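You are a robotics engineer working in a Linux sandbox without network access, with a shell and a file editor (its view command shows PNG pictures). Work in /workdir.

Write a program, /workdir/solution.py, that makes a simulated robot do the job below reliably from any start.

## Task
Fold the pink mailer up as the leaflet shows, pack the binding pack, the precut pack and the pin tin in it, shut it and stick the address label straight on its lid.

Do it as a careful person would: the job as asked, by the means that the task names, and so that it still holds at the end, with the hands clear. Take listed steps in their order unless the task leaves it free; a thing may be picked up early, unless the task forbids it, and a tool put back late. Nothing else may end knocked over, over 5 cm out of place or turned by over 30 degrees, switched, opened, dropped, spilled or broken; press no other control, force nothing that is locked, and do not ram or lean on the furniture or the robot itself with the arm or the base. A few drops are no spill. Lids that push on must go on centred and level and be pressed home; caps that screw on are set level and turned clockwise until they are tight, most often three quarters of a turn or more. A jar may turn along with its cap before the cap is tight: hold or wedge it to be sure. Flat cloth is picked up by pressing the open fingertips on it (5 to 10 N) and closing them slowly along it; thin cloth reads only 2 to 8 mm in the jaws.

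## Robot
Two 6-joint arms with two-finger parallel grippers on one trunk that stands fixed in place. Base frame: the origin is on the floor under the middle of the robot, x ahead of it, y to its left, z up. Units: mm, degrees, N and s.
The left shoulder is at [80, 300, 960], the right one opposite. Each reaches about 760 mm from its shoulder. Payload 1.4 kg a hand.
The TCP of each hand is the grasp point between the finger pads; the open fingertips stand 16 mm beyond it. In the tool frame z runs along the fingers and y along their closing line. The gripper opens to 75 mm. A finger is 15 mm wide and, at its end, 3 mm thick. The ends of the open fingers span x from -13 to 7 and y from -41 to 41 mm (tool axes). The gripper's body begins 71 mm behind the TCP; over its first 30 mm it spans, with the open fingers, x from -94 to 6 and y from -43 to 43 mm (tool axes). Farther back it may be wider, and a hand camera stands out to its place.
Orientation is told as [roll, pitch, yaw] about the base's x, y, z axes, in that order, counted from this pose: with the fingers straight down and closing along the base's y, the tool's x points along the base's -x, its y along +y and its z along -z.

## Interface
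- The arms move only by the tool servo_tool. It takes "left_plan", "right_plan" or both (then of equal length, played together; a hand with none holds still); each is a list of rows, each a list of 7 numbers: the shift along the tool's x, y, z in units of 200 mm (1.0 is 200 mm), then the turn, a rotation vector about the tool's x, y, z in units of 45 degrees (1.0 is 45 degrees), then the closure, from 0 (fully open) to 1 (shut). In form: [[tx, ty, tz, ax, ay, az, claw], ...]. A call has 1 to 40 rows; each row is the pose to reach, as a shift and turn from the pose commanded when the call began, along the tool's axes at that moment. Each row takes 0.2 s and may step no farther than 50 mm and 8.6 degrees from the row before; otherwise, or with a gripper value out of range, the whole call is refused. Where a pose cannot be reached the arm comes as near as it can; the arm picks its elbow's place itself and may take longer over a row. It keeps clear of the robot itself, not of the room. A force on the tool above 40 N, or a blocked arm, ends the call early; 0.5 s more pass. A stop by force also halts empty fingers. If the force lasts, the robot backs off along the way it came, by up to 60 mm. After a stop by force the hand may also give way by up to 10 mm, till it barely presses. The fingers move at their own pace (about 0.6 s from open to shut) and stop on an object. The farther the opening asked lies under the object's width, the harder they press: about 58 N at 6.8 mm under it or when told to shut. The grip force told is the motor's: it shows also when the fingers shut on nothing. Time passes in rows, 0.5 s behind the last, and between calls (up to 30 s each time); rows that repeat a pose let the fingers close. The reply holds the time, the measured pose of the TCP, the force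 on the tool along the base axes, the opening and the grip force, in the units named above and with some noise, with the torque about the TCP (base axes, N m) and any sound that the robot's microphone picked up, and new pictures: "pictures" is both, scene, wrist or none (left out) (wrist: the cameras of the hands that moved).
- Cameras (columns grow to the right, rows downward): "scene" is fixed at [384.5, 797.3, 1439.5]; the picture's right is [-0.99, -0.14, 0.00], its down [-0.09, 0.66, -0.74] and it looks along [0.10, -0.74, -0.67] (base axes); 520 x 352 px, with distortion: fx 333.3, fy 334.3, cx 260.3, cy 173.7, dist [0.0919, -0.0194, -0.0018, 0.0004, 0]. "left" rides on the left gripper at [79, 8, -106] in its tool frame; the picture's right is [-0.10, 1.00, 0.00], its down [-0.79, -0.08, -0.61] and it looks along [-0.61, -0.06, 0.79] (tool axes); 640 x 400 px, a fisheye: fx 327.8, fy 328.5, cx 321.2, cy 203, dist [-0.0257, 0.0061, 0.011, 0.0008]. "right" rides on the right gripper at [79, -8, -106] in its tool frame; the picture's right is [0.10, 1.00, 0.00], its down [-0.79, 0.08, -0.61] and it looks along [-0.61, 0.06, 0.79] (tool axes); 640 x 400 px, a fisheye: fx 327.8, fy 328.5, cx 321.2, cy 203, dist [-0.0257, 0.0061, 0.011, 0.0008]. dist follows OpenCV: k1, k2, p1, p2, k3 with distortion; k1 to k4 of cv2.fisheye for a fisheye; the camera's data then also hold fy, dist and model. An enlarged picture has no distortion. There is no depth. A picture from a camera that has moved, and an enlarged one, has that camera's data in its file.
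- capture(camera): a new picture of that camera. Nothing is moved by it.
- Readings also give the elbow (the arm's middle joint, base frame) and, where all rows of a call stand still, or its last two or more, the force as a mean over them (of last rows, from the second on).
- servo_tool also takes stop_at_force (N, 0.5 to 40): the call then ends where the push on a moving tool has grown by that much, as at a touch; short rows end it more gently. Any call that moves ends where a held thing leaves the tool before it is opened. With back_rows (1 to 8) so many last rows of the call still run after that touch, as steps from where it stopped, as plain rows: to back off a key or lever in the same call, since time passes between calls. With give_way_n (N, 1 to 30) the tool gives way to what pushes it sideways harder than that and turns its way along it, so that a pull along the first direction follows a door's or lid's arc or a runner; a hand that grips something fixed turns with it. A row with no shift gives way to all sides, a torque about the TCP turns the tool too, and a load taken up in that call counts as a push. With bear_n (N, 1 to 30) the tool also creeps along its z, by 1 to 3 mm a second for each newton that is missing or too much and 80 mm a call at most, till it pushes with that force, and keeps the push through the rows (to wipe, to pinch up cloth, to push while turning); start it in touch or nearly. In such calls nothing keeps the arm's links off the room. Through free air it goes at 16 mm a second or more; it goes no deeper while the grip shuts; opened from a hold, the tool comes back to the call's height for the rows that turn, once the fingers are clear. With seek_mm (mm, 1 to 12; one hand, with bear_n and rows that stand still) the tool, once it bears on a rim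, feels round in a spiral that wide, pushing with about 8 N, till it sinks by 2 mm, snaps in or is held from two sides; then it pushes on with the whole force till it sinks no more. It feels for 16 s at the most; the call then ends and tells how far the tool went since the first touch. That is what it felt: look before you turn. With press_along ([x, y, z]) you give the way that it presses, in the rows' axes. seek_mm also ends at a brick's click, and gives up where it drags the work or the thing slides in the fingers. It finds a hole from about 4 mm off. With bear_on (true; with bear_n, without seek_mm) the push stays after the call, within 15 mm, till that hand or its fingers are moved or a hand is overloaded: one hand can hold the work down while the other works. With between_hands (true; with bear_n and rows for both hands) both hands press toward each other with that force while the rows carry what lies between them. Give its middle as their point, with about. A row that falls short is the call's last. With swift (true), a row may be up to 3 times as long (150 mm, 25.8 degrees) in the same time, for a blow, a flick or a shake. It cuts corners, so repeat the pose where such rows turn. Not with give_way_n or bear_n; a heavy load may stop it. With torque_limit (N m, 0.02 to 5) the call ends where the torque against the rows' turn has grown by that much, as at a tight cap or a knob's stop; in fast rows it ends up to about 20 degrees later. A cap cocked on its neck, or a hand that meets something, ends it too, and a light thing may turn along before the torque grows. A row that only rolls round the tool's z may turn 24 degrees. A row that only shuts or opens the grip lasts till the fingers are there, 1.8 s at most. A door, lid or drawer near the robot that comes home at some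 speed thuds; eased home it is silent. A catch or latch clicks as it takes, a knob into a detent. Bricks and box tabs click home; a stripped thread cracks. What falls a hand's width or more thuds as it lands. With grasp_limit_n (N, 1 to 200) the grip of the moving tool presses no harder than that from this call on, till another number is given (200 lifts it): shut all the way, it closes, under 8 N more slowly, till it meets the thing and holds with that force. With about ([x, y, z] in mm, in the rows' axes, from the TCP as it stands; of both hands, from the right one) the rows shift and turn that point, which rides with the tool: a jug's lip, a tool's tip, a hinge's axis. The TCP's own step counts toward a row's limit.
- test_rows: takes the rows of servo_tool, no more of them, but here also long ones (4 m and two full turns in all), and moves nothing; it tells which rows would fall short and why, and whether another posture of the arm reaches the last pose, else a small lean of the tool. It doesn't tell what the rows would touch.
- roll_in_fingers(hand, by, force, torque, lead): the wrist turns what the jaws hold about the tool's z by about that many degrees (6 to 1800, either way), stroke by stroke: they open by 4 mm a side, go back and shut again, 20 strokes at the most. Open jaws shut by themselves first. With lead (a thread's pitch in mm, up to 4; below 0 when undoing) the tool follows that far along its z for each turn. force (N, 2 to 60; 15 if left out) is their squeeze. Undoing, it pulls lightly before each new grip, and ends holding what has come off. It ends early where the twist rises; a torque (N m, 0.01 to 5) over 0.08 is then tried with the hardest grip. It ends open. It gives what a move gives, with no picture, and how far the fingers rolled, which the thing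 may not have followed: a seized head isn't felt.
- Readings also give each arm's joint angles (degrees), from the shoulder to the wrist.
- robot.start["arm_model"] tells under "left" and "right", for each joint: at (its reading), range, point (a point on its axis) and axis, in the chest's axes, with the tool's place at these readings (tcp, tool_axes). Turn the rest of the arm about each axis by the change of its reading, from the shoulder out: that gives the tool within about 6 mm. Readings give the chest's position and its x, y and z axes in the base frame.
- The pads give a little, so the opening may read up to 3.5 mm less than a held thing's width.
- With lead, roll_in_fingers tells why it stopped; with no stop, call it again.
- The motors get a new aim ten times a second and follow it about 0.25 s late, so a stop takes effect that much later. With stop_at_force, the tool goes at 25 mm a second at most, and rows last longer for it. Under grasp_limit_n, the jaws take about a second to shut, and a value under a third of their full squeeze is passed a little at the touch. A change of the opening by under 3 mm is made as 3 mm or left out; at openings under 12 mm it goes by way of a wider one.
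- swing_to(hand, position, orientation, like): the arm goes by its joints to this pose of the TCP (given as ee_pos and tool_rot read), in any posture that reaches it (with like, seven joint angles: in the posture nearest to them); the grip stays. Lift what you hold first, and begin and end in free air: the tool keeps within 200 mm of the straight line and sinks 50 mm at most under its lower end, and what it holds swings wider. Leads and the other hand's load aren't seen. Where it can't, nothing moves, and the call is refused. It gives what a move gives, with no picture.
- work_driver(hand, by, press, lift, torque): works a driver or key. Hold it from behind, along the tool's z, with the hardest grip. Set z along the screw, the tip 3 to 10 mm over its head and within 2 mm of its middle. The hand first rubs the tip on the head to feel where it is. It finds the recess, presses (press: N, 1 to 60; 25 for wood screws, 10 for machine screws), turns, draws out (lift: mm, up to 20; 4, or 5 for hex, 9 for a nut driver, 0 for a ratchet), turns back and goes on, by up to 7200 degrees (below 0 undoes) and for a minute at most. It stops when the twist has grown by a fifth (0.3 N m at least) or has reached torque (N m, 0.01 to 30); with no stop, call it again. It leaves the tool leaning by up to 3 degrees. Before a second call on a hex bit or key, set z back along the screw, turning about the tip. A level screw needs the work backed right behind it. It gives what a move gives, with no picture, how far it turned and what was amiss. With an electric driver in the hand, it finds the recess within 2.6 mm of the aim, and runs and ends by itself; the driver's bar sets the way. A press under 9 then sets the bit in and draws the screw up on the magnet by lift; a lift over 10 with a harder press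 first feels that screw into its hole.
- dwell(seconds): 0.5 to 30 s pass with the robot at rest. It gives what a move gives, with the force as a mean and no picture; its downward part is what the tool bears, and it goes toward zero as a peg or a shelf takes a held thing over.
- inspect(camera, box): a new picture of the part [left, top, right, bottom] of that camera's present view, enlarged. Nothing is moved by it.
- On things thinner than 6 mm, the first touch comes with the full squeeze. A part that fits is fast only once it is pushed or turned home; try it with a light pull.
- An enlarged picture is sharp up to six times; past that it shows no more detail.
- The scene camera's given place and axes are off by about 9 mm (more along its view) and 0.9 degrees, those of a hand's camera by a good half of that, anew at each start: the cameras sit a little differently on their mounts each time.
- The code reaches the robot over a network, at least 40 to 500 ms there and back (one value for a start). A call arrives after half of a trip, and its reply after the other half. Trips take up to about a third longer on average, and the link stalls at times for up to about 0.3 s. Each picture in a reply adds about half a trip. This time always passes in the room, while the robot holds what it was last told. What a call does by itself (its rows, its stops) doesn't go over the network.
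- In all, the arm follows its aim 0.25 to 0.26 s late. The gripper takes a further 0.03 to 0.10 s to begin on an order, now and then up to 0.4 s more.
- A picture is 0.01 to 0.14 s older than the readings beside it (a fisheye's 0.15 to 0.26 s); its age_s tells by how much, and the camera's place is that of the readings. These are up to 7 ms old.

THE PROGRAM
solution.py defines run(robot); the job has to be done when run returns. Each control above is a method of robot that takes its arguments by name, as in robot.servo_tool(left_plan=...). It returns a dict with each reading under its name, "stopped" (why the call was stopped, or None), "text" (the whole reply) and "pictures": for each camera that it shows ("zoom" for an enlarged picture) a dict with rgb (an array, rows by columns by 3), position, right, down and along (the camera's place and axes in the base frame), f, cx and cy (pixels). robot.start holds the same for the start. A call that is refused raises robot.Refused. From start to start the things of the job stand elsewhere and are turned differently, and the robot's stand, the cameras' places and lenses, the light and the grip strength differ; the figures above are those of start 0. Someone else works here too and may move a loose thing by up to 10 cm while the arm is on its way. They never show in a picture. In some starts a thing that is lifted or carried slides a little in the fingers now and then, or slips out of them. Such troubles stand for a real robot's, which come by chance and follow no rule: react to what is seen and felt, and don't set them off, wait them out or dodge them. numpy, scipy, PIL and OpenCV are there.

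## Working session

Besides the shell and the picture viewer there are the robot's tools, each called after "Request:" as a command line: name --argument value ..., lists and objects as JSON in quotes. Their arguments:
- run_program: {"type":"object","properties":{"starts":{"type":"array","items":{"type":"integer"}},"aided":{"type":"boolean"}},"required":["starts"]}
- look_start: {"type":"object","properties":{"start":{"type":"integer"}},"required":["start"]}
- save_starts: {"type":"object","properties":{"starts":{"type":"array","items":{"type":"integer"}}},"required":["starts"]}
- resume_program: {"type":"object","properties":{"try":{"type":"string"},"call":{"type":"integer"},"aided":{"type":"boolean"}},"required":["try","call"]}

Start 0 reads:
time_s: 0.0
left_ee_pos: [310.0, 299.5, 994.7]
left_tool_rot: [0.2, -0.2, 0.0]
left_wrist_force: [0.4, -0.2, 0.3]
left_moment: [0.01, 0.04, -0.02]
left_finger_gap: 74.9
left_grip_force: 0.1
left_joint angles: [0.2, 4.7, 0.0, 96.4, 78.8, 90.2, 0.2]
left_elbow: [101.0, 300.2, 1223.2]
right_ee_pos: [274.4, -3.7, 984.1]
right_tool_rot: [1.1, -0.5, 0.1]
right_wrist_force: [0.3, 0.3, -0.9]
right_moment: [0.01, 0.03, 0.0]
right_finger_gap: 74.9
right_grip_force: 0.0
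right_joint angles: [48.7, 26.5, 0.0, 70.8, 81.6, 89.6, 48.6]
right_elbow: [151.1, -196.1, 1196.1]
chest position: [-0.0, -0.0, 960.1]
chest axes: [[1.0, 0.0, 0.0], [0.0, 1.0, 0.0], [0.0, 0.0, 1.0]]
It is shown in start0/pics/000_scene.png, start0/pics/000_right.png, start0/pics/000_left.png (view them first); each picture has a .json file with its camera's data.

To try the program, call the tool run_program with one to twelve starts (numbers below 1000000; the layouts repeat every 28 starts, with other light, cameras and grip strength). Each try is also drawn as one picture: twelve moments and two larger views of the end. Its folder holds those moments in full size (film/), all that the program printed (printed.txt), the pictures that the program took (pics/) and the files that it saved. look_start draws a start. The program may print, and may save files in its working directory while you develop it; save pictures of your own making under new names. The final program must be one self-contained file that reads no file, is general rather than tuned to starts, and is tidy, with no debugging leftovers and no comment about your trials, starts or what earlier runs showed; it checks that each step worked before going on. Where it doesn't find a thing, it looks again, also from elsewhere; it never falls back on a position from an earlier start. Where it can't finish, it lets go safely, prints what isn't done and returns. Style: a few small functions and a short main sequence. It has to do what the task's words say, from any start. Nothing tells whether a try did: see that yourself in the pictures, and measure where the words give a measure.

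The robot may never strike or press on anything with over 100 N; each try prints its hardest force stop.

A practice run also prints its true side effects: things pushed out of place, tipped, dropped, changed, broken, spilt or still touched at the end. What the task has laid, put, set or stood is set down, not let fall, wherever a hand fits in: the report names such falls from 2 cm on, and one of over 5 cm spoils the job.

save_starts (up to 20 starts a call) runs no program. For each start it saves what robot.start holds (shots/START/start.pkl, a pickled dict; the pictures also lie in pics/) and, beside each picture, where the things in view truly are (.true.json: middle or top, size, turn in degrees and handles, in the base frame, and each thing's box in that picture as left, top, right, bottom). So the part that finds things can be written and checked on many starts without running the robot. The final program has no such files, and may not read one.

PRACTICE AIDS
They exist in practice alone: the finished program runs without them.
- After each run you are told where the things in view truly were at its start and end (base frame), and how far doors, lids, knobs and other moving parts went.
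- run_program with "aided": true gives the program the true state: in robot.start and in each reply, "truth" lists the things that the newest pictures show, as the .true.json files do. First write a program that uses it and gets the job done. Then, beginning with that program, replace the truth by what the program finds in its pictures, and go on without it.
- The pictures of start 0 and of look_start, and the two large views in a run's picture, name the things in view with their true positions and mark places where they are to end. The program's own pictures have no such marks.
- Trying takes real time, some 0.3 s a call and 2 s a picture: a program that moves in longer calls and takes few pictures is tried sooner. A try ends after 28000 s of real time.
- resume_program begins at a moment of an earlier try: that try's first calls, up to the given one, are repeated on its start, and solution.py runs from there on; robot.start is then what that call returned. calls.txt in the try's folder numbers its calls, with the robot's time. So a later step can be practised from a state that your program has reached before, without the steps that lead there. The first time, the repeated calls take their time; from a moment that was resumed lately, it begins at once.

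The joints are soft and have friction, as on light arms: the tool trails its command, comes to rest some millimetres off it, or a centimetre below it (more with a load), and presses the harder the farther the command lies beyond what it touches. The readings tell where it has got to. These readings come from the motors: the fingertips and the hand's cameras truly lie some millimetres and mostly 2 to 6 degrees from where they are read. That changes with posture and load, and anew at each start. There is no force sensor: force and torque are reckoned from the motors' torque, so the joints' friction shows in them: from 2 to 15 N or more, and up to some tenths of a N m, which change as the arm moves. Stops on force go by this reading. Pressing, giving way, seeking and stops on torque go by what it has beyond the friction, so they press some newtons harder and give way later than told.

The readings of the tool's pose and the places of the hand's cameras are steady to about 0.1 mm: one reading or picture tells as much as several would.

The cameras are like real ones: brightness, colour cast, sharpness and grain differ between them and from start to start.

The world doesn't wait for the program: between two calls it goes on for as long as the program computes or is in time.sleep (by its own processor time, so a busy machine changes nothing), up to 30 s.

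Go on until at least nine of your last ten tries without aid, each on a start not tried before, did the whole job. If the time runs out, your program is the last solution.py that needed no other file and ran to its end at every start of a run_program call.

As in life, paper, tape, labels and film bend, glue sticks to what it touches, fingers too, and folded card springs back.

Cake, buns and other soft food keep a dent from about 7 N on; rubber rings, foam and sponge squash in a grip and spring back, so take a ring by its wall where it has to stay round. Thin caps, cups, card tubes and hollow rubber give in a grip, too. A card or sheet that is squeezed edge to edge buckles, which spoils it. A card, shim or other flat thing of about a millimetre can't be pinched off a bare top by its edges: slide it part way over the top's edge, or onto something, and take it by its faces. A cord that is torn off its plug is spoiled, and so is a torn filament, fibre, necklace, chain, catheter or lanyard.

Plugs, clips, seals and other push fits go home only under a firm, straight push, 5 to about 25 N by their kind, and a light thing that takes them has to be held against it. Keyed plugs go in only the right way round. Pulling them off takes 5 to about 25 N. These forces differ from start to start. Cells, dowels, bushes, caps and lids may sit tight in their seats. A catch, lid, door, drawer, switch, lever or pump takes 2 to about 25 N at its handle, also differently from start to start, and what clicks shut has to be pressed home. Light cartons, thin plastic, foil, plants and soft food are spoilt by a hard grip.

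```bash
cd /workdir; ls -laR . | head -50; cat start0/pics/*.json; nproc; free -g; python3 -c "import cv2, scipy, numpy; print(cv2.__version__, scipy.__version__, numpy.__version__)"
```

```text
.:
total 16
drwxr-xr-x  4 agent agent 4096 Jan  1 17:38 .
drwxr-xr-x 22 root  root  4096 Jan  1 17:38 ..
drwxr-xr-x  2 agent agent 4096 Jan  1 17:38 pics
drwxr-xr-x  3 agent agent 4096 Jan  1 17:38 start0

./pics:
total 8
drwxr-xr-x 2 agent agent 4096 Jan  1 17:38 .
drwxr-xr-x 4 agent agent 4096 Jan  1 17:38 ..

./start0:
total 12
drwxr-xr-x 3 agent agent 4096 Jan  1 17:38 .
drwxr-xr-x 4 agent agent 4096 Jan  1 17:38 ..
drwxr-xr-x 2 agent agent 4096 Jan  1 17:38 pics

./start0/pics:
total 1120
drwxr-xr-x 2 agent agent   4096 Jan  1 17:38 .
drwxr-xr-x 3 agent agent   4096 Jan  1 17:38 ..
-rw-r--r-- 1 agent agent    272 Jan  1  1970 000_left.json
-rw-r--r-- 1 agent agent 404904 Jan  1  1970 000_left.png
-rw-r--r-- 1 agent agent    271 Jan  1  1970 000_right.json
-rw-r--r-- 1 agent agent 419848 Jan  1  1970 000_right.png
-rw-r--r-- 1 agent agent    276 Jan  1  1970 000_scene.json
-rw-r--r-- 1 agent agent 295155 Jan  1  1970 000_scene.png
{"position": [230.6, 306.7, 1100.8], "right": [0.0977, 0.9952, 0.0048], "down": [0.7851, -0.0801, 0.6142], "along": [0.6116, -0.0563, -0.7891], "f": 327.8, "cx": 321.2, "cy": 203.0, "fy": 328.5, "dist": [-0.0257, 0.0061, 0.011, 0.0008], "model": "fisheye", "age_s": 0.206}{"position": [193.8, -13.5, 1089.4], "right": [-0.0996, 0.9949, 0.0186], "down": [0.7818, 0.0668, 0.6199], "along": [0.6155, 0.0763, -0.7844], "f": 327.8, "cx": 321.2, "cy": 203.0, "fy": 328.5, "dist": [-0.0257, 0.0061, 0.011, 0.0008], "model": "fisheye", "age_s": 0.166}{"position": [384.5, 797.3, 1439.5], "right": [-0.9908, -0.1352, 0.0], "down": [-0.0903, 0.6617, -0.7443], "along":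 [0.1006, -0.7375, -0.6678], "f": 333.3, "cx": 260.3, "cy": 173.7, "fy": 334.3, "dist": [0.0919, -0.0194, -0.0018, 0.0004, 0], "model": "radial", "age_s": 0.035}2
               total        used        free      shared  buff/cache   available
Mem:               3           0           3           0           0           3
Swap:              0           0           0
4.12.0 1.16.1 2.3.5
```

View /workdir/start0/pics/000_scene.png

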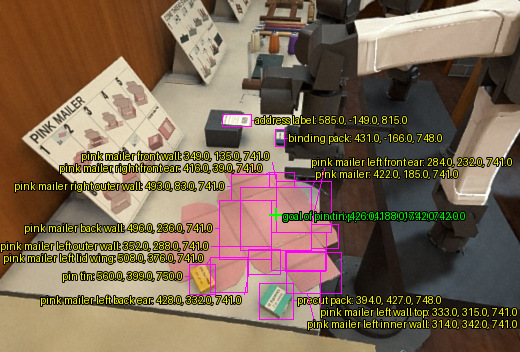

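View /workdir/start0/pics/000_right.png

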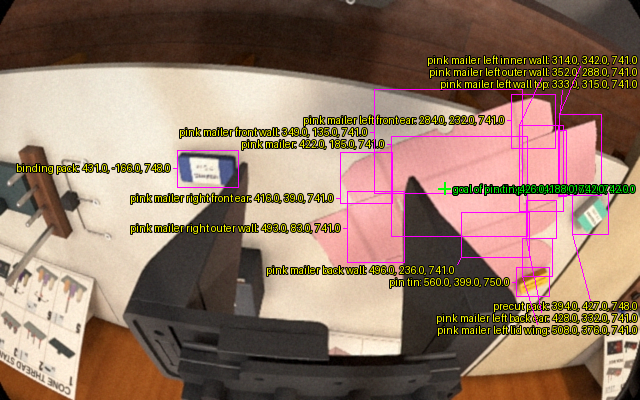

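View /workdir/start0/pics/000_left.png

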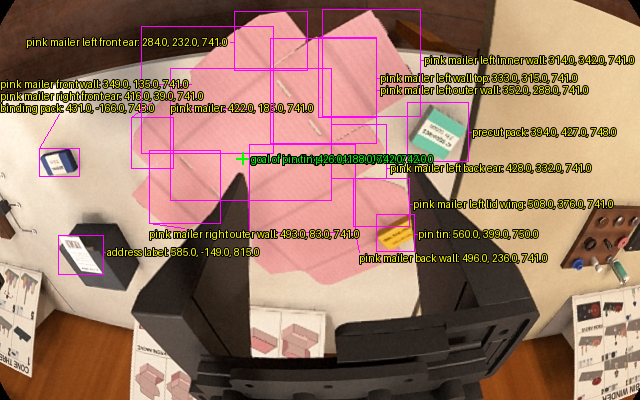

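Request:
save_starts --starts '[0,1,2,3,4,5,6,7,8,9,10,11,12,13,14,15,16,17,18,19]'

```text
shots/0: start.pkl, pics/000_scene.true.json, pics/000_right.true.json, pics/000_left.true.json
shots/1: start.pkl, pics/000_scene.true.json, pics/000_right.true.json, pics/000_left.true.json
shots/2: start.pkl, pics/000_scene.true.json, pics/000_right.true.json, pics/000_left.true.json
shots/3: start.pkl, pics/000_scene.true.json, pics/000_right.true.json, pics/000_left.true.json
shots/4: start.pkl, pics/000_scene.true.json, pics/000_right.true.json, pics/000_left.true.json
shots/5: start.pkl, pics/000_scene.true.json, pics/000_right.true.json, pics/000_left.true.json
shots/6: start.pkl, pics/000_scene.true.json, pics/000_right.true.json, pics/000_left.true.json
shots/7: start.pkl, pics/000_scene.true.json, pics/000_right.true.json, pics/000_left.true.json
shots/8: start.pkl, pics/000_scene.true.json, pics/000_right.true.json, pics/000_left.true.json
shots/9: start.pkl, pics/000_scene.true.json, pics/000_right.true.json, pics/000_left.true.json
shots/10: start.pkl, pics/000_scene.true.json, pics/000_right.true.json, pics/000_left.true.json
shots/11: start.pkl, pics/000_scene.true.json, pics/000_right.true.json, pics/000_left.true.json
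shots/12: start.pkl, pics/000_scene.true.json, pics/000_right.true.json, pics/000_left.true.json
shots/13: start.pkl, pics/000_scene.true.json, pics/000_right.true.json, pics/000_left.true.json
shots/14: start.pkl, pics/000_scene.true.json, pics/000_right.true.json, pics/000_left.true.json
shots/15: start.pkl, pics/000_scene.true.json, pics/000_right.true.json, pics/000_left.true.json
shots/16: start.pkl, pics/000_scene.true.json, pics/000_right.true.json, pics/000_left.true.json
shots/17: start.pkl, pics/000_scene.true.json, pics/000_right.true.json, pics/000_left.true.json
shots/18: start.pkl, pics/000_scene.true.json, pics/000_right.true.json, pics/000_left.true.json
shots/19: start.pkl, pics/000_scene.true.json, pics/000_right.true.json, pics/000_left.true.json
```

Request:
save_starts --starts '[20,21,22,23,24,25,26,27]'

```text
shots/20: start.pkl, pics/000_scene.true.json, pics/000_right.true.json, pics/000_left.true.json
shots/21: start.pkl, pics/000_scene.true.json, pics/000_right.true.json, pics/000_left.true.json
shots/22: start.pkl, pics/000_scene.true.json, pics/000_right.true.json, pics/000_left.true.json
shots/23: start.pkl, pics/000_scene.true.json, pics/000_right.true.json, pics/000_left.true.json
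shots/24: start.pkl, pics/000_scene.true.json, pics/000_right.true.json, pics/000_left.true.json
shots/25: start.pkl, pics/000_scene.true.json, pics/000_right.true.json, pics/000_left.true.json
shots/26: start.pkl, pics/000_scene.true.json, pics/000_right.true.json, pics/000_left.true.json
shots/27: start.pkl, pics/000_scene.true.json, pics/000_right.true.json, pics/000_left.true.json
```

```bash
cd /workdir; ls -R shots/0; for c in scene left right; do echo $c; python3 -c "
import json
d=json.load(open('shots/0/pics/000_$c.true.json'))
print(type(d))
for t in (d if isinstance(d,list) else d.items()): print(t)
"; done; python3 -c "
import pickle
d=pickle.load(open('shots/0/start.pkl','rb'))
for k,v in d.items():
    if k=='pictures':
        for c,p in v.items(): print(c,{a:(b.shape if hasattr(b,'shape') and a=='rgb' else b) for a,b in p.items()})
    else: print(k,v)
"
```

```text
shots/0:
pics
start.pkl

shots/0/pics:
000_left.json
000_left.png
000_left.true.json
000_right.json
000_right.png
000_right.true.json
000_scene.json
000_scene.png
000_scene.true.json
scene
<class 'dict'>
('time_s', 0.0)
('things', [{'name': 'pink mailer', 'centre': [422.0, 185.0, 741.0], 'size': [186.0, 117.0, 2.0], 'yaw': -55.0, 'tilt': 0, 'foot_top_z': [740.0, 742.0], 'box': [240, 187, 311, 250]}, {'name': 'binding pack', 'centre': [431.0, -166.0, 748.0], 'size': [80.0, 40.0, 16.0], 'yaw': -86.0, 'tilt': 0, 'foot_top_z': [740.0, 756.0], 'box': [275, 129, 284, 146]}, {'name': 'pink mailer inside', 'top': [426.0, 188.0, 742.0], 'size': [147.0, 91.0], 'yaw': -55.0}, {'name': 'precut pack', 'centre': [394.0, 427.0, 748.0], 'size': [52.0, 52.0, 17.0], 'yaw': -115.0, 'tilt': 0, 'foot_top_z': [740.0, 757.0], 'box': [259, 283, 293, 319]}, {'name': 'pin tin', 'centre': [560.0, 399.0, 750.0], 'size':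 [60.0, 36.0, 16.0], 'yaw': 129.0, 'tilt': 0, 'foot_top_z': [742.0, 758.0], 'box': [189, 264, 215, 294]}, {'name': 'address label', 'centre': [585.0, -149.0, 815.0], 'size': [60.0, 90.0, 0.0], 'yaw': -86.0, 'tilt': 0, 'foot_top_z': [814.0, 816.0], 'box': [222, 114, 251, 126]}, {'name': 'pink mailer left wall top', 'centre': [333.0, 315.0, 741.0], 'moves': 'turns', 'axis': [0.82, 0.57, 0.0], 'pivot': [334.0, 313.0, 741.0], 'now': -0.0, 'shut_open': [90.0, 0.0], 'box': [285, 251, 325, 271]}, {'name': 'pink mailer left outer wall', 'centre': [352.0, 288.0, 741.0], 'moves': 'turns', 'axis': [0.82, 0.57, 0.0], 'pivot': [369.0, 262.0, 741.0], 'now': 0.0, 'shut_open': [90.0, 0.0], 'box': [271, 232, 326, 270]}, {'name': 'pink mailer left inner wall', 'centre': [314.0, 342.0, 741.0], 'handles': [[301.0, 361.0, 741.0]], 'moves': 'turns', 'axis': [0.82, 0.57, 0.0], 'pivot': [331.0, 317.0, 741.0], 'now': -0.0, 'shut_open': [90.0, 0.0], 'box': [286, 252, 341, 293]}, {'name': 'pink mailer left front ear', 'centre': [284.0, 232.0, 741.0], 'handles': [[275.0, 251.0, 741.0]], 'moves': 'turns', 'axis': [0.82, 0.57, 0.0], 'pivot': [297.0, 209.0, 741.0], 'now': -0.0, 'shut_open': [90.0, 0.0], 'box': [311, 224, 338, 248]}, {'name': 'pink mailer right front ear', 'centre': [416.0, 39.0, 741.0], 'handles': [[431.0, 25.0, 741.0]], 'moves': 'turns', 'axis': [-0.82, -0.57, 0.0], 'pivot': [400.0, 59.0, 741.0], 'now': -0.0, 'shut_open': [90.0, 0.0], 'box': [269, 172, 294, 187]}, {'name': 'pink mailer left back ear', 'centre': [428.0, 332.0, 741.0], 'handles': [[413.0, 346.0, 741.0]], 'moves': 'turns', 'axis': [0.82, 0.57, 0.0], 'pivot': [445.0, 311.0, 741.0], 'now': 0.0, 'shut_open': [90.0, 0.0], 'box': [248, 249, 280, 274]}, {'name': 'pink mailer front wall', 'centre': [349.0, 135.0, 741.0], 'moves':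 'turns', 'axis': [-0.57, 0.82, 0.0], 'pivot': [374.0, 152.0, 741.0], 'now': 0.0, 'shut_open': [90.0, 0.0], 'box': [276, 181, 331, 232]}, {'name': 'pink mailer back wall', 'centre': [496.0, 236.0, 741.0], 'moves': 'turns', 'axis': [0.57, -0.82, 0.0], 'pivot': [471.0, 219.0, 741.0], 'now': -0.0, 'shut_open': [90.0, 0.0], 'box': [219, 200, 271, 259]}, {'name': 'pink mailer left lid wing', 'centre': [508.0, 376.0, 741.0], 'handles': [[506.0, 402.0, 741.0]], 'moves': 'turns', 'axis': [0.82, 0.57, 0.0], 'pivot': [520.0, 356.0, 741.0], 'now': -0.0, 'shut_open': [90.0, 0.0], 'box': [210, 257, 247, 292]}, {'name': 'pink mailer right outer wall', 'centre': [493.0, 83.0, 741.0], 'moves': 'turns', 'axis': [-0.82, -0.57, 0.0], 'pivot': [475.0, 109.0, 741.0], 'now': -0.0, 'shut_open': [90.0, 0.0], 'box': [231, 174, 276, 200]}])
left
<class 'dict'>
('time_s', 0.0)
('things', [{'name': 'pink mailer', 'centre': [422.0, 185.0, 741.0], 'size': [186.0, 117.0, 2.0], 'yaw': -55.0, 'tilt': 0, 'foot_top_z': [740.0, 742.0], 'box': [170, 68, 331, 200]}, {'name': 'binding pack', 'centre': [431.0, -166.0, 748.0], 'size': [80.0, 40.0, 16.0], 'yaw': -86.0, 'tilt': 0, 'foot_top_z': [740.0, 756.0], 'box': [39, 148, 79, 176]}, {'name': 'pink mailer inside', 'top': [426.0, 188.0, 742.0], 'size': [147.0, 91.0], 'yaw': -55.0}, {'name': 'precut pack', 'centre': [394.0, 427.0, 748.0], 'size': [52.0, 52.0, 17.0], 'yaw': -115.0, 'tilt': 0, 'foot_top_z': [740.0, 757.0], 'box': [407, 102, 468, 161]}, {'name': 'pin tin', 'centre': [560.0, 399.0, 750.0], 'size': [60.0, 36.0, 16.0], 'yaw': 129.0, 'tilt': 0, 'foot_top_z': [742.0, 758.0], 'box': [376, 214, 414, 251]}, {'name': 'address label', 'centre': [585.0, -149.0, 815.0], 'size': [60.0, 90.0, 0.0], 'yaw': -86.0, 'tilt': 0, 'foot_top_z': [814.0, 816.0], 'box': [58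, 235, 103, 274]}, {'name': 'pink mailer left wall top', 'centre': [333.0, 315.0, 741.0], 'moves': 'turns', 'axis': [0.82, 0.57, 0.0], 'pivot': [334.0, 313.0, 741.0], 'now': -0.0, 'shut_open': [90.0, 0.0], 'box': [318, 37, 376, 117]}, {'name': 'pink mailer left outer wall', 'centre': [352.0, 288.0, 741.0], 'moves': 'turns', 'axis': [0.82, 0.57, 0.0], 'pivot': [369.0, 262.0, 741.0], 'now': 0.0, 'shut_open': [90.0, 0.0], 'box': [270, 38, 376, 143]}, {'name': 'pink mailer left inner wall', 'centre': [314.0, 342.0, 741.0], 'handles': [[301.0, 361.0, 741.0]], 'moves': 'turns', 'axis': [0.82, 0.57, 0.0], 'pivot': [331.0, 317.0, 741.0], 'now': -0.0, 'shut_open': [90.0, 0.0], 'box': [322, 9, 420, 116]}, {'name': 'pink mailer left front ear', 'centre': [284.0, 232.0, 741.0], 'handles': [[275.0, 251.0, 741.0]], 'moves': 'turns', 'axis': [0.82, 0.57, 0.0], 'pivot': [297.0, 209.0, 741.0], 'now': -0.0, 'shut_open': [90.0, 0.0], 'box': [234, 11, 307, 70]}, {'name': 'pink mailer right front ear', 'centre': [416.0, 39.0, 741.0], 'handles': [[431.0, 25.0, 741.0]], 'moves': 'turns', 'axis': [-0.82, -0.57, 0.0], 'pivot': [400.0, 59.0, 741.0], 'now': -0.0, 'shut_open': [90.0, 0.0], 'box': [131, 117, 173, 168]}, {'name': 'pink mailer left back ear', 'centre': [428.0, 332.0, 741.0], 'handles': [[413.0, 346.0, 741.0]], 'moves': 'turns', 'axis': [0.82, 0.57, 0.0], 'pivot': [445.0, 311.0, 741.0], 'now': 0.0, 'shut_open': [90.0, 0.0], 'box': [331, 124, 386, 178]}, {'name': 'pink mailer front wall', 'centre': [349.0, 135.0, 741.0], 'moves': 'turns', 'axis': [-0.57, 0.82, 0.0], 'pivot': [374.0, 152.0, 741.0], 'now': 0.0, 'shut_open': [90.0, 0.0], 'box': [141, 26, 273, 153]}, {'name': 'pink mailer back wall', 'centre': [496.0, 236.0, 741.0], 'moves': 'turns', 'axis': [0.57, -0.82, 0.0], 'pivot': [471.0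, 219.0, 741.0], 'now': -0.0, 'shut_open': [90.0, 0.0], 'box': [249, 144, 355, 232]}, {'name': 'pink mailer left lid wing', 'centre': [508.0, 376.0, 741.0], 'handles': [[506.0, 402.0, 741.0]], 'moves': 'turns', 'axis': [0.82, 0.57, 0.0], 'pivot': [520.0, 356.0, 741.0], 'now': -0.0, 'shut_open': [90.0, 0.0], 'box': [353, 178, 409, 226]}, {'name': 'pink mailer right outer wall', 'centre': [493.0, 83.0, 741.0], 'moves': 'turns', 'axis': [-0.82, -0.57, 0.0], 'pivot': [475.0, 109.0, 741.0], 'now': -0.0, 'shut_open': [90.0, 0.0], 'box': [149, 150, 220, 223]}])
right
<class 'dict'>
('time_s', 0.0)
('things', [{'name': 'pink mailer', 'centre': [422.0, 185.0, 741.0], 'size': [186.0, 117.0, 2.0], 'yaw': -55.0, 'tilt': 0, 'foot_top_z': [740.0, 742.0], 'box': [391, 136, 527, 236]}, {'name': 'binding pack', 'centre': [431.0, -166.0, 748.0], 'size': [80.0, 40.0, 16.0], 'yaw': -86.0, 'tilt': 0, 'foot_top_z': [740.0, 756.0], 'box': [177, 150, 238, 187]}, {'name': 'pink mailer inside', 'top': [426.0, 188.0, 742.0], 'size': [147.0, 91.0], 'yaw': -55.0}, {'name': 'precut pack', 'centre': [394.0, 427.0, 748.0], 'size': [52.0, 52.0, 17.0], 'yaw': -115.0, 'tilt': 0, 'foot_top_z': [740.0, 757.0], 'box': [572, 193, 608, 234]}, {'name': 'pin tin', 'centre': [560.0, 399.0, 750.0], 'size': [60.0, 36.0, 16.0], 'yaw': 129.0, 'tilt': 0, 'foot_top_z': [742.0, 758.0], 'box': [516, 267, 549, 296]}, {'name': 'address label', 'centre': [585.0, -149.0, 815.0], 'size': [60.0, 90.0, 0.0], 'yaw': -86.0, 'tilt': 0, 'foot_top_z': [814.0, 816.0]}, {'name': 'pink mailer left wall top', 'centre': [333.0, 315.0, 741.0], 'moves': 'turns', 'axis': [0.82, 0.57, 0.0], 'pivot': [334.0, 313.0, 741.0], 'now': -0.0, 'shut_open': [90.0, 0.0], 'box': [558, 130, 566, 196]}, {'name': 'pink mailer left outer wall', 'centre': [352.0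, 288.0, 741.0], 'moves': 'turns', 'axis': [0.82, 0.57, 0.0], 'pivot': [369.0, 262.0, 741.0], 'now': 0.0, 'shut_open': [90.0, 0.0], 'box': [519, 125, 563, 211]}, {'name': 'pink mailer left inner wall', 'centre': [314.0, 342.0, 741.0], 'handles': [[301.0, 361.0, 741.0]], 'moves': 'turns', 'axis': [0.82, 0.57, 0.0], 'pivot': [331.0, 317.0, 741.0], 'now': -0.0, 'shut_open': [90.0, 0.0], 'box': [559, 114, 601, 195]}, {'name': 'pink mailer left front ear', 'centre': [284.0, 232.0, 741.0], 'handles': [[275.0, 251.0, 741.0]], 'moves': 'turns', 'axis': [0.82, 0.57, 0.0], 'pivot': [297.0, 209.0, 741.0], 'now': -0.0, 'shut_open': [90.0, 0.0], 'box': [511, 94, 555, 148]}, {'name': 'pink mailer right front ear', 'centre': [416.0, 39.0, 741.0], 'handles': [[431.0, 25.0, 741.0]], 'moves': 'turns', 'axis': [-0.82, -0.57, 0.0], 'pivot': [400.0, 59.0, 741.0], 'now': -0.0, 'shut_open': [90.0, 0.0], 'box': [340, 152, 392, 203]}, {'name': 'pink mailer left back ear', 'centre': [428.0, 332.0, 741.0], 'handles': [[413.0, 346.0, 741.0]], 'moves': 'turns', 'axis': [0.82, 0.57, 0.0], 'pivot': [445.0, 311.0, 741.0], 'now': 0.0, 'shut_open': [90.0, 0.0], 'box': [526, 200, 556, 238]}, {'name': 'pink mailer front wall', 'centre': [349.0, 135.0, 741.0], 'moves': 'turns', 'axis': [-0.57, 0.82, 0.0], 'pivot': [374.0, 152.0, 741.0], 'now': 0.0, 'shut_open': [90.0, 0.0], 'box': [374, 89, 522, 193]}, {'name': 'pink mailer back wall', 'centre': [496.0, 236.0, 741.0], 'moves': 'turns', 'axis': [0.57, -0.82, 0.0], 'pivot': [471.0, 219.0, 741.0], 'now': -0.0, 'shut_open': [90.0, 0.0], 'box': [461, 212, 529, 257]}, {'name': 'pink mailer left lid wing', 'centre': [508.0, 376.0, 741.0], 'handles': [[506.0, 402.0, 741.0]], 'moves': 'turns', 'axis': [0.82, 0.57, 0.0], 'pivot': [520.0, 356.0, 741.0], 'now': -0.0, 'shut_open':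 [90.0, 0.0], 'box': [522, 238, 552, 276]}, {'name': 'pink mailer right outer wall', 'centre': [493.0, 83.0, 741.0], 'moves': 'turns', 'axis': [-0.82, -0.57, 0.0], 'pivot': [475.0, 109.0, 741.0], 'now': -0.0, 'shut_open': [90.0, 0.0], 'box': [347, 191, 404, 262]}])
stopped None
text time_s: 0.0
left_ee_pos: [310.0, 299.5, 994.7]
left_tool_rot: [0.2, -0.2, 0.0]
left_wrist_force: [0.4, -0.2, 0.3]
left_moment: [0.01, 0.04, -0.02]
left_finger_gap: 74.9
left_grip_force: 0.1
left_joint angles: [0.2, 4.7, 0.0, 96.4, 78.8, 90.2, 0.2]
left_elbow: [101.0, 300.2, 1223.2]
right_ee_pos: [274.4, -3.7, 984.1]
right_tool_rot: [1.1, -0.5, 0.1]
right_wrist_force: [0.3, 0.3, -0.9]
right_moment: [0.01, 0.03, 0.0]
right_finger_gap: 74.9
right_grip_force: 0.0
right_joint angles: [48.7, 26.5, 0.0, 70.8, 81.6, 89.6, 48.6]
right_elbow: [151.1, -196.1, 1196.1]
chest position: [-0.0, -0.0, 960.1]
chest axes: [[1.0, 0.0, 0.0], [0.0, 1.0, 0.0], [0.0, 0.0, 1.0]]
time_s 0.0
left_ee_pos [310.0, 299.5, 994.7]
left_tool_rot [0.2, -0.2, 0.0]
left_wrist_force [0.4, -0.2, 0.3]
left_moment [0.01, 0.04, -0.02]
left_finger_gap 74.9
left_grip_force 0.1
left_joint angles [0.2, 4.7, 0.0, 96.4, 78.8, 90.2, 0.2]
left_elbow [101.0, 300.2, 1223.2]
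right_ee_pos [274.4, -3.7, 984.1]
right_tool_rot [1.1, -0.5, 0.1]
right_wrist_force [0.3, 0.3, -0.9]
right_moment [0.01, 0.03, 0.0]
right_finger_gap 74.9
right_grip_force 0.0
right_joint angles [48.7, 26.5, 0.0, 70.8, 81.6, 89.6, 48.6]
right_elbow [151.1, -196.1, 1196.1]
chest position [-0.0, -0.0, 960.1]
chest axes [[1.0, 0.0, 0.0], [0.0, 1.0, 0.0], [0.0, 0.0, 1.0]]
scene {'position': array([ 384.5,  797.3, 1439.5]), 'right': array([-0.9908, -0.1352,  0.    ]), 'down': array([-0.0903,  0.6617, -0.7443]), 'along': array([ 0.1006, -0.7375, -0.6678]), 'f': 333.3, 'cx': 260.3, 'cy': 173.7, 'fy': 334.3, 'dist': array([ 0.0919, -0.0194, -0.0018,  0.0004,  0.    ]), 'model': 'radial', 'age_s': 0.035, 'rgb': (352, 520, 3)}
right {'position': array([ 193.8,  -13.5, 1089.4]), 'right': array([-0.0996,  0.9949,  0.0186]), 'down': array([0.7818, 0.0668, 0.6199]), 'along': array([ 0.6155,  0.0763, -0.7844]), 'f': 327.8, 'cx': 321.2, 'cy': 203.0, 'fy': 328.5, 'dist': array([-0.0257,  0.0061,  0.011 ,  0.0008]), 'model': 'fisheye', 'age_s': 0.166, 'rgb': (400, 640, 3)}
left {'position': array([ 230.6,  306.7, 1100.8]), 'right': array([0.0977, 0.9952, 0.0048]), 'down': array([ 0.7851, -0.0801,  0.6142]), 'along': array([ 0.6116, -0.0563, -0.7891]), 'f': 327.8, 'cx': 321.2, 'cy': 203.0, 'fy': 328.5, 'dist': array([-0.0257,  0.0061,  0.011 ,  0.0008]), 'model': 'fisheye', 'age_s': 0.206, 'rgb': (400, 640, 3)}
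arm_model {'left': {'at': [0.23, 4.67, 0.0, 96.36, 78.8, 90.23, 0.22], 'range': [[-148.0, 173.0], [-88.0, 118.0], [0.0, 0.0], [2.0, 175.0], [-88.0, 88.0], [2.0, 178.0], [-118.0, 118.0]], 'point': [[60.0, 300.0, -40.9], [80.0, 299.9, 0.0], [80.0, 299.9, 0.0], [101.5, 299.8, 263.1], [353.4, 298.8, 275.2], [393.1, 298.7, 201.3], [353.8, 299.0, 165.9]], 'axis': [[0.0, 0.0, -1.0], [0.004, 1.0, 0.0], [0.0, 0.0, 0.0], [0.004, 1.0, 0.0], [0.004, 1.0, 0.0], [1.0, -0.004, 0.003], [-0.003, -0.004, 1.0]], 'slides': [False, False, False, False, False, False, False], 'tcp': [310.1, 299.5, 34.7], 'tool_axes': [[-1.0, 0.0003, -0.003], [0.0003, 1.0, 0.004], [0.003, 0.004, -1.0]]}, 'right': {'at': [48.74, 26.51, 0.0, 70.76, 81.61, 89.63, 48.63], 'range': [[-148.0, 173.0], [-88.0, 118.0], [0.0, 0.0], [2.0, 175.0], [-88.0, 88.0], [2.0, 178.0], [-118.0, 118.0]], 'point': [[60.0, -300.0, -40.9], [73.2, -284.9, 0.0], [73.2, -284.9, 0.0], [150.9, -196.4, 236.2], [316.2, -8.0, 264.7], [343.2, 22.8, 191.5], [317.4, -6.2, 155.4]], 'axis': [[0.0, 0.0, 1.0], [-0.7517, 0.6595, 0.0], [0.0, 0.0, 0.0], [-0.7517, 0.6595, 0.0], [-0.7517, 0.6595, 0.0], [-0.6594, -0.7515, -0.0195], [0.0079, 0.0189, -0.9998]], 'slides': [False, False, False, False, False, False, False], 'tcp': [274.5, -3.8, 24.1], 'tool_axes': [[-1.0, -0.0019, -0.008], [-0.0021, 0.9998, 0.0189], [0.0079, 0.0189, -0.9998]]}}
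```

```bash
cd /workdir; mkdir -p tools view; cat > tools/montage.py <<'E'
import sys
from PIL import Image, ImageDraw
def montage(files, cols, out, scale=1.0, labels=None):
    ims=[Image.open(f).convert('RGB') for f in files]
    ims=[i.resize((int(i.width*scale),int(i.height*scale)),Image.LANCZOS) for i in ims]
    w=max(i.width for i in ims);h=max(i.height for i in ims)
    rows=(len(ims)+cols-1)//cols
    M=Image.new('RGB',(w*cols,h*rows))
    d=ImageDraw.Draw(M)
    for k,i in enumerate(ims):
        M.paste(i,((k%cols)*w,(k//cols)*h))
        d.text(((k%cols)*w+3,(k//cols)*h+3),labels[k] if labels else '/'.join(files[k].split('/')[-3:]),fill=(255,255,0))
    M.save(out)
if __name__=='__main__':
    montage(sys.argv[4:],int(sys.argv[2]),sys.argv[1],float(sys.argv[3]))
E
python3 tools/montage.py view/m1.png 4 0.9 $(for i in $(seq 0 15); do echo shots/$i/pics/000_scene.png; done)
python3 tools/montage.py view/m2.png 4 0.9 $(for i in $(seq 16 27); do echo shots/$i/pics/000_scene.png; done)
python3 - <<'E'
import json,pickle
for s in range(28):
    T={}
    for c in ['scene','left','right']:
        for t in json.load(open(f'shots/{s}/pics/000_{c}.true.json'))['things']: T[t['name']]=t
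    d=pickle.load(open(f'shots/{s}/start.pkl','rb'))
    print(s,[ (n.split()[0][:4]+n.split()[-1][:3],[int(v) for v in T[n]['centre']],[int(v) for v in T[n]['size']],int(T[n]['yaw'])) for n in T if 'size' in T[n] and 'centre' in T[n]], 'scene',d['pictures']['scene']['position'])
E
```

```text
0 [('pinkmai', [422, 185, 741], [186, 117, 2], -55), ('bindpac', [431, -166, 748], [80, 40, 16], -86), ('precpac', [394, 427, 748], [52, 52, 17], -115), ('pintin', [560, 399, 750], [60, 36, 16], 129), ('addrlab', [585, -149, 815], [60, 90, 0], -86)] scene [ 384.5  797.3 1439.5]
1 [('pinkmai', [480, 1, 741], [186, 117, 2], 49), ('bindpac', [279, -338, 748], [80, 40, 16], 44), ('precpac', [478, 221, 748], [52, 52, 17], -22), ('pintin', [502, 303, 748], [60, 36, 16], -93), ('addrlab', [484, -406, 815], [60, 90, 0], -124)] scene [ 151.5  662.5 1388.1]
2 [('pinkmai', [444, 93, 741], [186, 117, 2], -124), ('bindpac', [422, -274, 748], [80, 40, 16], 105), ('precpac', [611, 369, 748], [52, 52, 17], -4), ('pintin', [495, 356, 748], [60, 36, 16], 121), ('addrlab', [644, -234, 815], [60, 90, 0], -81)] scene [ 331.1  777.7 1565.6]
3 [('pinkmai', [418, 45, 741], [186, 117, 2], -67), ('bindpac', [386, -327, 748], [80, 40, 16], -99), ('precpac', [388, 339, 748], [52, 52, 17], -50), ('pintin', [493, 286, 748], [60, 36, 16], -81), ('addrlab', [609, -232, 815], [60, 90, 0], -79)] scene [-213.6 1023.1 2025.9]
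4 [('pinkmai', [437, 52, 741], [186, 117, 2], -52), ('bindpac', [590, -334, 748], [80, 40, 16], -160), ('precpac', [613, 144, 750], [52, 52, 17], -99), ('pintin', [562, 261, 750], [60, 36, 16], 102), ('addrlab', [694, -376, 815], [60, 90, 0], -89)] scene [ 325.5  487.2 1606.3]
5 [('pinkmai', [442, -127, 741], [186, 117, 2], -95), ('bindpac', [499, -459, 748], [80, 40, 16], 156), ('precpac', [550, 180, 748], [52, 52, 17], -150), ('pintin', [643, 91, 748], [60, 36, 16], 71), ('addrlab', [668, -369, 815], [60, 90, 0], -89)] scene [  246.7 -1133.5  1552. ]
6 [('pinkmai', [416, -35, 741], [186, 117, 2], -96), ('bindpac', [692, -236, 748], [80, 40, 16], 172), ('precpac', [578, 164, 748], [52, 52, 17], 55), ('pintin', [446, 248, 748], [60, 36, 16], 6), ('addrlab', [584, -418, 815], [60, 90, 0], -53), ('labefee', [615, -396, 777], [120, 118, 75], -53)] scene [ 315.8  615.7 1605.6]
7 [('pinkmai', [409, 27, 741], [186, 117, 2], -96), ('bindpac', [378, -269, 748], [80, 40, 16], -110), ('precpac', [617, 316, 748], [52, 52, 17], -100), ('pintin', [555, 191, 748], [60, 36, 16], 94), ('addrlab', [594, -274, 815], [60, 90, 0], -126)] scene [ 324.9  620.4 1617.7]
8 [('pinkmai', [487, 9, 741], [186, 117, 2], 42), ('bindpac', [484, -243, 748], [80, 40, 16], 89), ('precpac', [506, 271, 748], [52, 52, 17], -34), ('pintin', [510, 362, 748], [60, 36, 16], 30), ('addrlab', [612, -223, 815], [60, 90, 0], -60)] scene [ 235.7  938.1 1673.9]
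9 [('pinkmai', [302, 57, 741], [186, 117, 2], -106), ('bindpac', [380, -232, 748], [80, 40, 16], -132), ('precpac', [236, 280, 748], [52, 52, 17], 64), ('pintin', [336, 408, 748], [60, 36, 16], -98), ('addrlab', [502, -260, 815], [60, 90, 0], -116)] scene [  80.  1071.  1562.6]
10 [('pinkmai', [383, -60, 741], [186, 117, 2], -122), ('bindpac', [276, -255, 750], [80, 40, 16], 96), ('precpac', [306, 237, 748], [52, 52, 17], -13), ('pintin', [412, 251, 748], [60, 36, 16], 76), ('addrlab', [492, -374, 815], [60, 90, 0], -116)] scene [  -20.8 -1034.1  1537.3]
11 [('pinkmai', [426, 197, 741], [186, 117, 2], -119), ('bindpac', [483, -181, 748], [80, 40, 16], -104), ('precpac', [360, 398, 748], [52, 52, 17], 22), ('pintin', [560, 390, 749], [60, 36, 16], -129), ('addrlab', [600, -227, 815], [60, 90, 0], -83)] scene [ 209.4  795.2 1845.1]
12 [('pinkmai', [424, 82, 741], [186, 117, 2], -65), ('bindpac', [395, -293, 748], [80, 40, 16], 133), ('precpac', [433, 389, 748], [52, 52, 17], -154), ('pintin', [606, 345, 748], [60, 36, 16], 151), ('addrlab', [552, -227, 815], [60, 90, 0], -129)] scene [ 274.3  772.7 1410.9]
13 [('pinkmai', [466, 172, 741], [186, 117, 2], -97), ('bindpac', [446, -148, 748], [80, 40, 16], -121), ('precpac', [662, 370, 748], [52, 52, 17], 3), ('pintin', [565, 466, 748], [60, 36, 16], -163), ('addrlab', [631, -138, 815], [60, 90, 0], -84)] scene [ 344.9  662.3 1582.6]
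14 [('pinkmai', [495, 171, 741], [186, 117, 2], -156), ('bindpac', [400, -237, 748], [80, 40, 16], 116), ('precpac', [354, 319, 748], [52, 52, 17], -120), ('pintin', [478, 367, 748], [60, 36, 16], -148), ('addrlab', [523, -287, 815], [60, 90, 0], -94)] scene [ 318.2 -695.5 1318.8]
15 [('pinkmai', [451, -2, 741], [186, 117, 2], -79), ('bindpac', [588, -312, 748], [80, 40, 16], -131), ('precpac', [455, 288, 748], [52, 52, 17], -24), ('pintin', [690, 262, 748], [60, 36, 16], 166), ('addrlab', [687, -320, 815], [60, 90, 0], -77), ('conepin', [600, -625, 784], [10, 10, 81], -90), ('thregui', [585, -528, 753], [174, 79, 26], -180)] scene [ 136.7 -752.9 1935.7]
16 [('pinkmai', [490, 19, 741], [186, 117, 2], 142), ('bindpac', [330, -349, 748], [80, 40, 16], 116), ('precpac', [334, 248, 748], [52, 52, 17], -123), ('pintin', [481, 239, 748], [60, 36, 16], 22), ('addrlab', [592, -363, 815], [60, 90, 0], -122)] scene [ 138.8 -630.5 1538.3]
17 [('pinkmai', [456, 154, 741], [186, 117, 2], -102), ('bindpac', [488, -304, 748], [80, 40, 16], 107), ('precpac', [680, 253, 750], [52, 52, 17], -51), ('pintin', [621, 365, 748], [60, 36, 16], 104), ('addrlab', [702, -219, 815], [60, 90, 0], -57)] scene [ 423.7  587.4 1584.5]
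18 [('pinkmai', [417, -24, 741], [186, 117, 2], -108), ('bindpac', [514, -300, 748], [80, 40, 16], 110), ('precpac', [312, 255, 748], [52, 52, 17], 119), ('pintin', [404, 249, 748], [60, 36, 16], -178), ('addrlab', [615, -317, 815], [60, 90, 0], -85), ('conepin', [455, -625, 784], [10, 10, 81], -90), ('thregui', [485, -528, 753], [174, 79, 26], -180)] scene [ 353.   637.  1420.8]
19 [('pinkmai', [411, 90, 741], [186, 117, 2], -89), ('bindpac', [485, -311, 748], [80, 40, 16], 176), ('precpac', [427, 412, 748], [52, 52, 17], -58), ('pintin', [625, 305, 748], [60, 36, 16], 48), ('addrlab', [595, -123, 815], [60, 90, 0], -109)] scene [ 137.7  760.2 1330.6]
20 [('pinkmai', [447, -48, 741], [186, 117, 2], -58), ('bindpac', [345, -317, 748], [80, 40, 16], 28), ('precpac', [384, 217, 748], [52, 52, 17], -15), ('pintin', [476, 208, 748], [60, 36, 16], -159), ('addrlab', [465, -429, 815], [60, 90, 0], -64), ('labefee', [499, -412, 777], [120, 118, 75], -64)] scene [ 139.2  536.4 1371.8]
21 [('pinkmai', [380, 23, 741], [186, 117, 2], -72), ('bindpac', [491, -290, 748], [80, 40, 16], 175), ('precpac', [364, 417, 748], [52, 52, 17], -139), ('pintin', [412, 329, 748], [60, 36, 16], 108), ('addrlab', [601, -290, 815], [60, 90, 0], -66)] scene [  69.1  950.1 1725.5]
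22 [('pinkmai', [410, 107, 741], [186, 117, 2], -94), ('bindpac', [388, -349, 748], [80, 40, 16], -93), ('precpac', [647, 327, 748], [52, 52, 17], -62), ('pintin', [411, 309, 750], [60, 36, 16], -84), ('addrlab', [641, -188, 815], [60, 90, 0], -118)] scene [ 334.7 -806.1 1354.9]
23 [('pinkmai', [380, -40, 741], [186, 117, 2], -61), ('bindpac', [382, -390, 748], [80, 40, 16], -20), ('precpac', [306, 197, 750], [52, 52, 17], 76), ('pintin', [533, 89, 750], [60, 36, 16], -92), ('addrlab', [494, -436, 815], [60, 90, 0], -64)] scene [  91.6  543.  1332.4]
24 [('pinkmai', [418, -95, 741], [186, 117, 2], -96), ('bindpac', [470, -377, 748], [80, 40, 16], 119), ('precpac', [350, 247, 748], [52, 52, 17], -153), ('pintin', [545, 120, 748], [60, 36, 16], 16), ('addrlab', [575, -387, 815], [60, 90, 0], -123), ('conepin', [500, -675, 784], [10, 10, 81], -90), ('thregui', [485, -578, 753], [174, 79, 26], -180), ('squamas', [550, -675, 834], [12, 12, 180], -90)] scene [ 206.8  499.1 1520. ]
25 [('pinkmai', [512, 158, 741], [186, 117, 2], 133), ('bindpac', [526, -164, 748], [80, 40, 16], -35), ('precpac', [539, 403, 748], [52, 52, 17], -169), ('pintin', [719, 289, 748], [60, 36, 16], 127), ('addrlab', [703, -185, 815], [60, 90, 0], -96)] scene [ 347.2 -562.5 1406.1]
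26 [('pinkmai', [325, 30, 741], [186, 117, 2], -82), ('bindpac', [300, -320, 748], [80, 40, 16], -119), ('precpac', [403, 320, 748], [52, 52, 17], -30), ('pintin', [500, 272, 748], [60, 36, 16], 75), ('addrlab', [511, -244, 815], [60, 90, 0], -81)] scene [ 267.2  603.6 1562.4]
27 [('pinkmai', [421, -76, 741], [186, 117, 2], -65), ('bindpac', [416, -397, 748], [80, 40, 16], 78), ('precpac', [631, 191, 748], [52, 52, 17], -82), ('pintin', [471, 300, 748], [60, 36, 16], 11), ('addrlab', [595, -379, 815], [60, 90, 0], -84), ('conepin', [550, -625, 784], [10, 10, 81], -90), ('thregui', [535, -528, 753], [174, 79, 26], -180), ('squamas', [600, -625, 834], [12, 12, 180], -90)] scene [ 279.2  547.4 1710.9]
```

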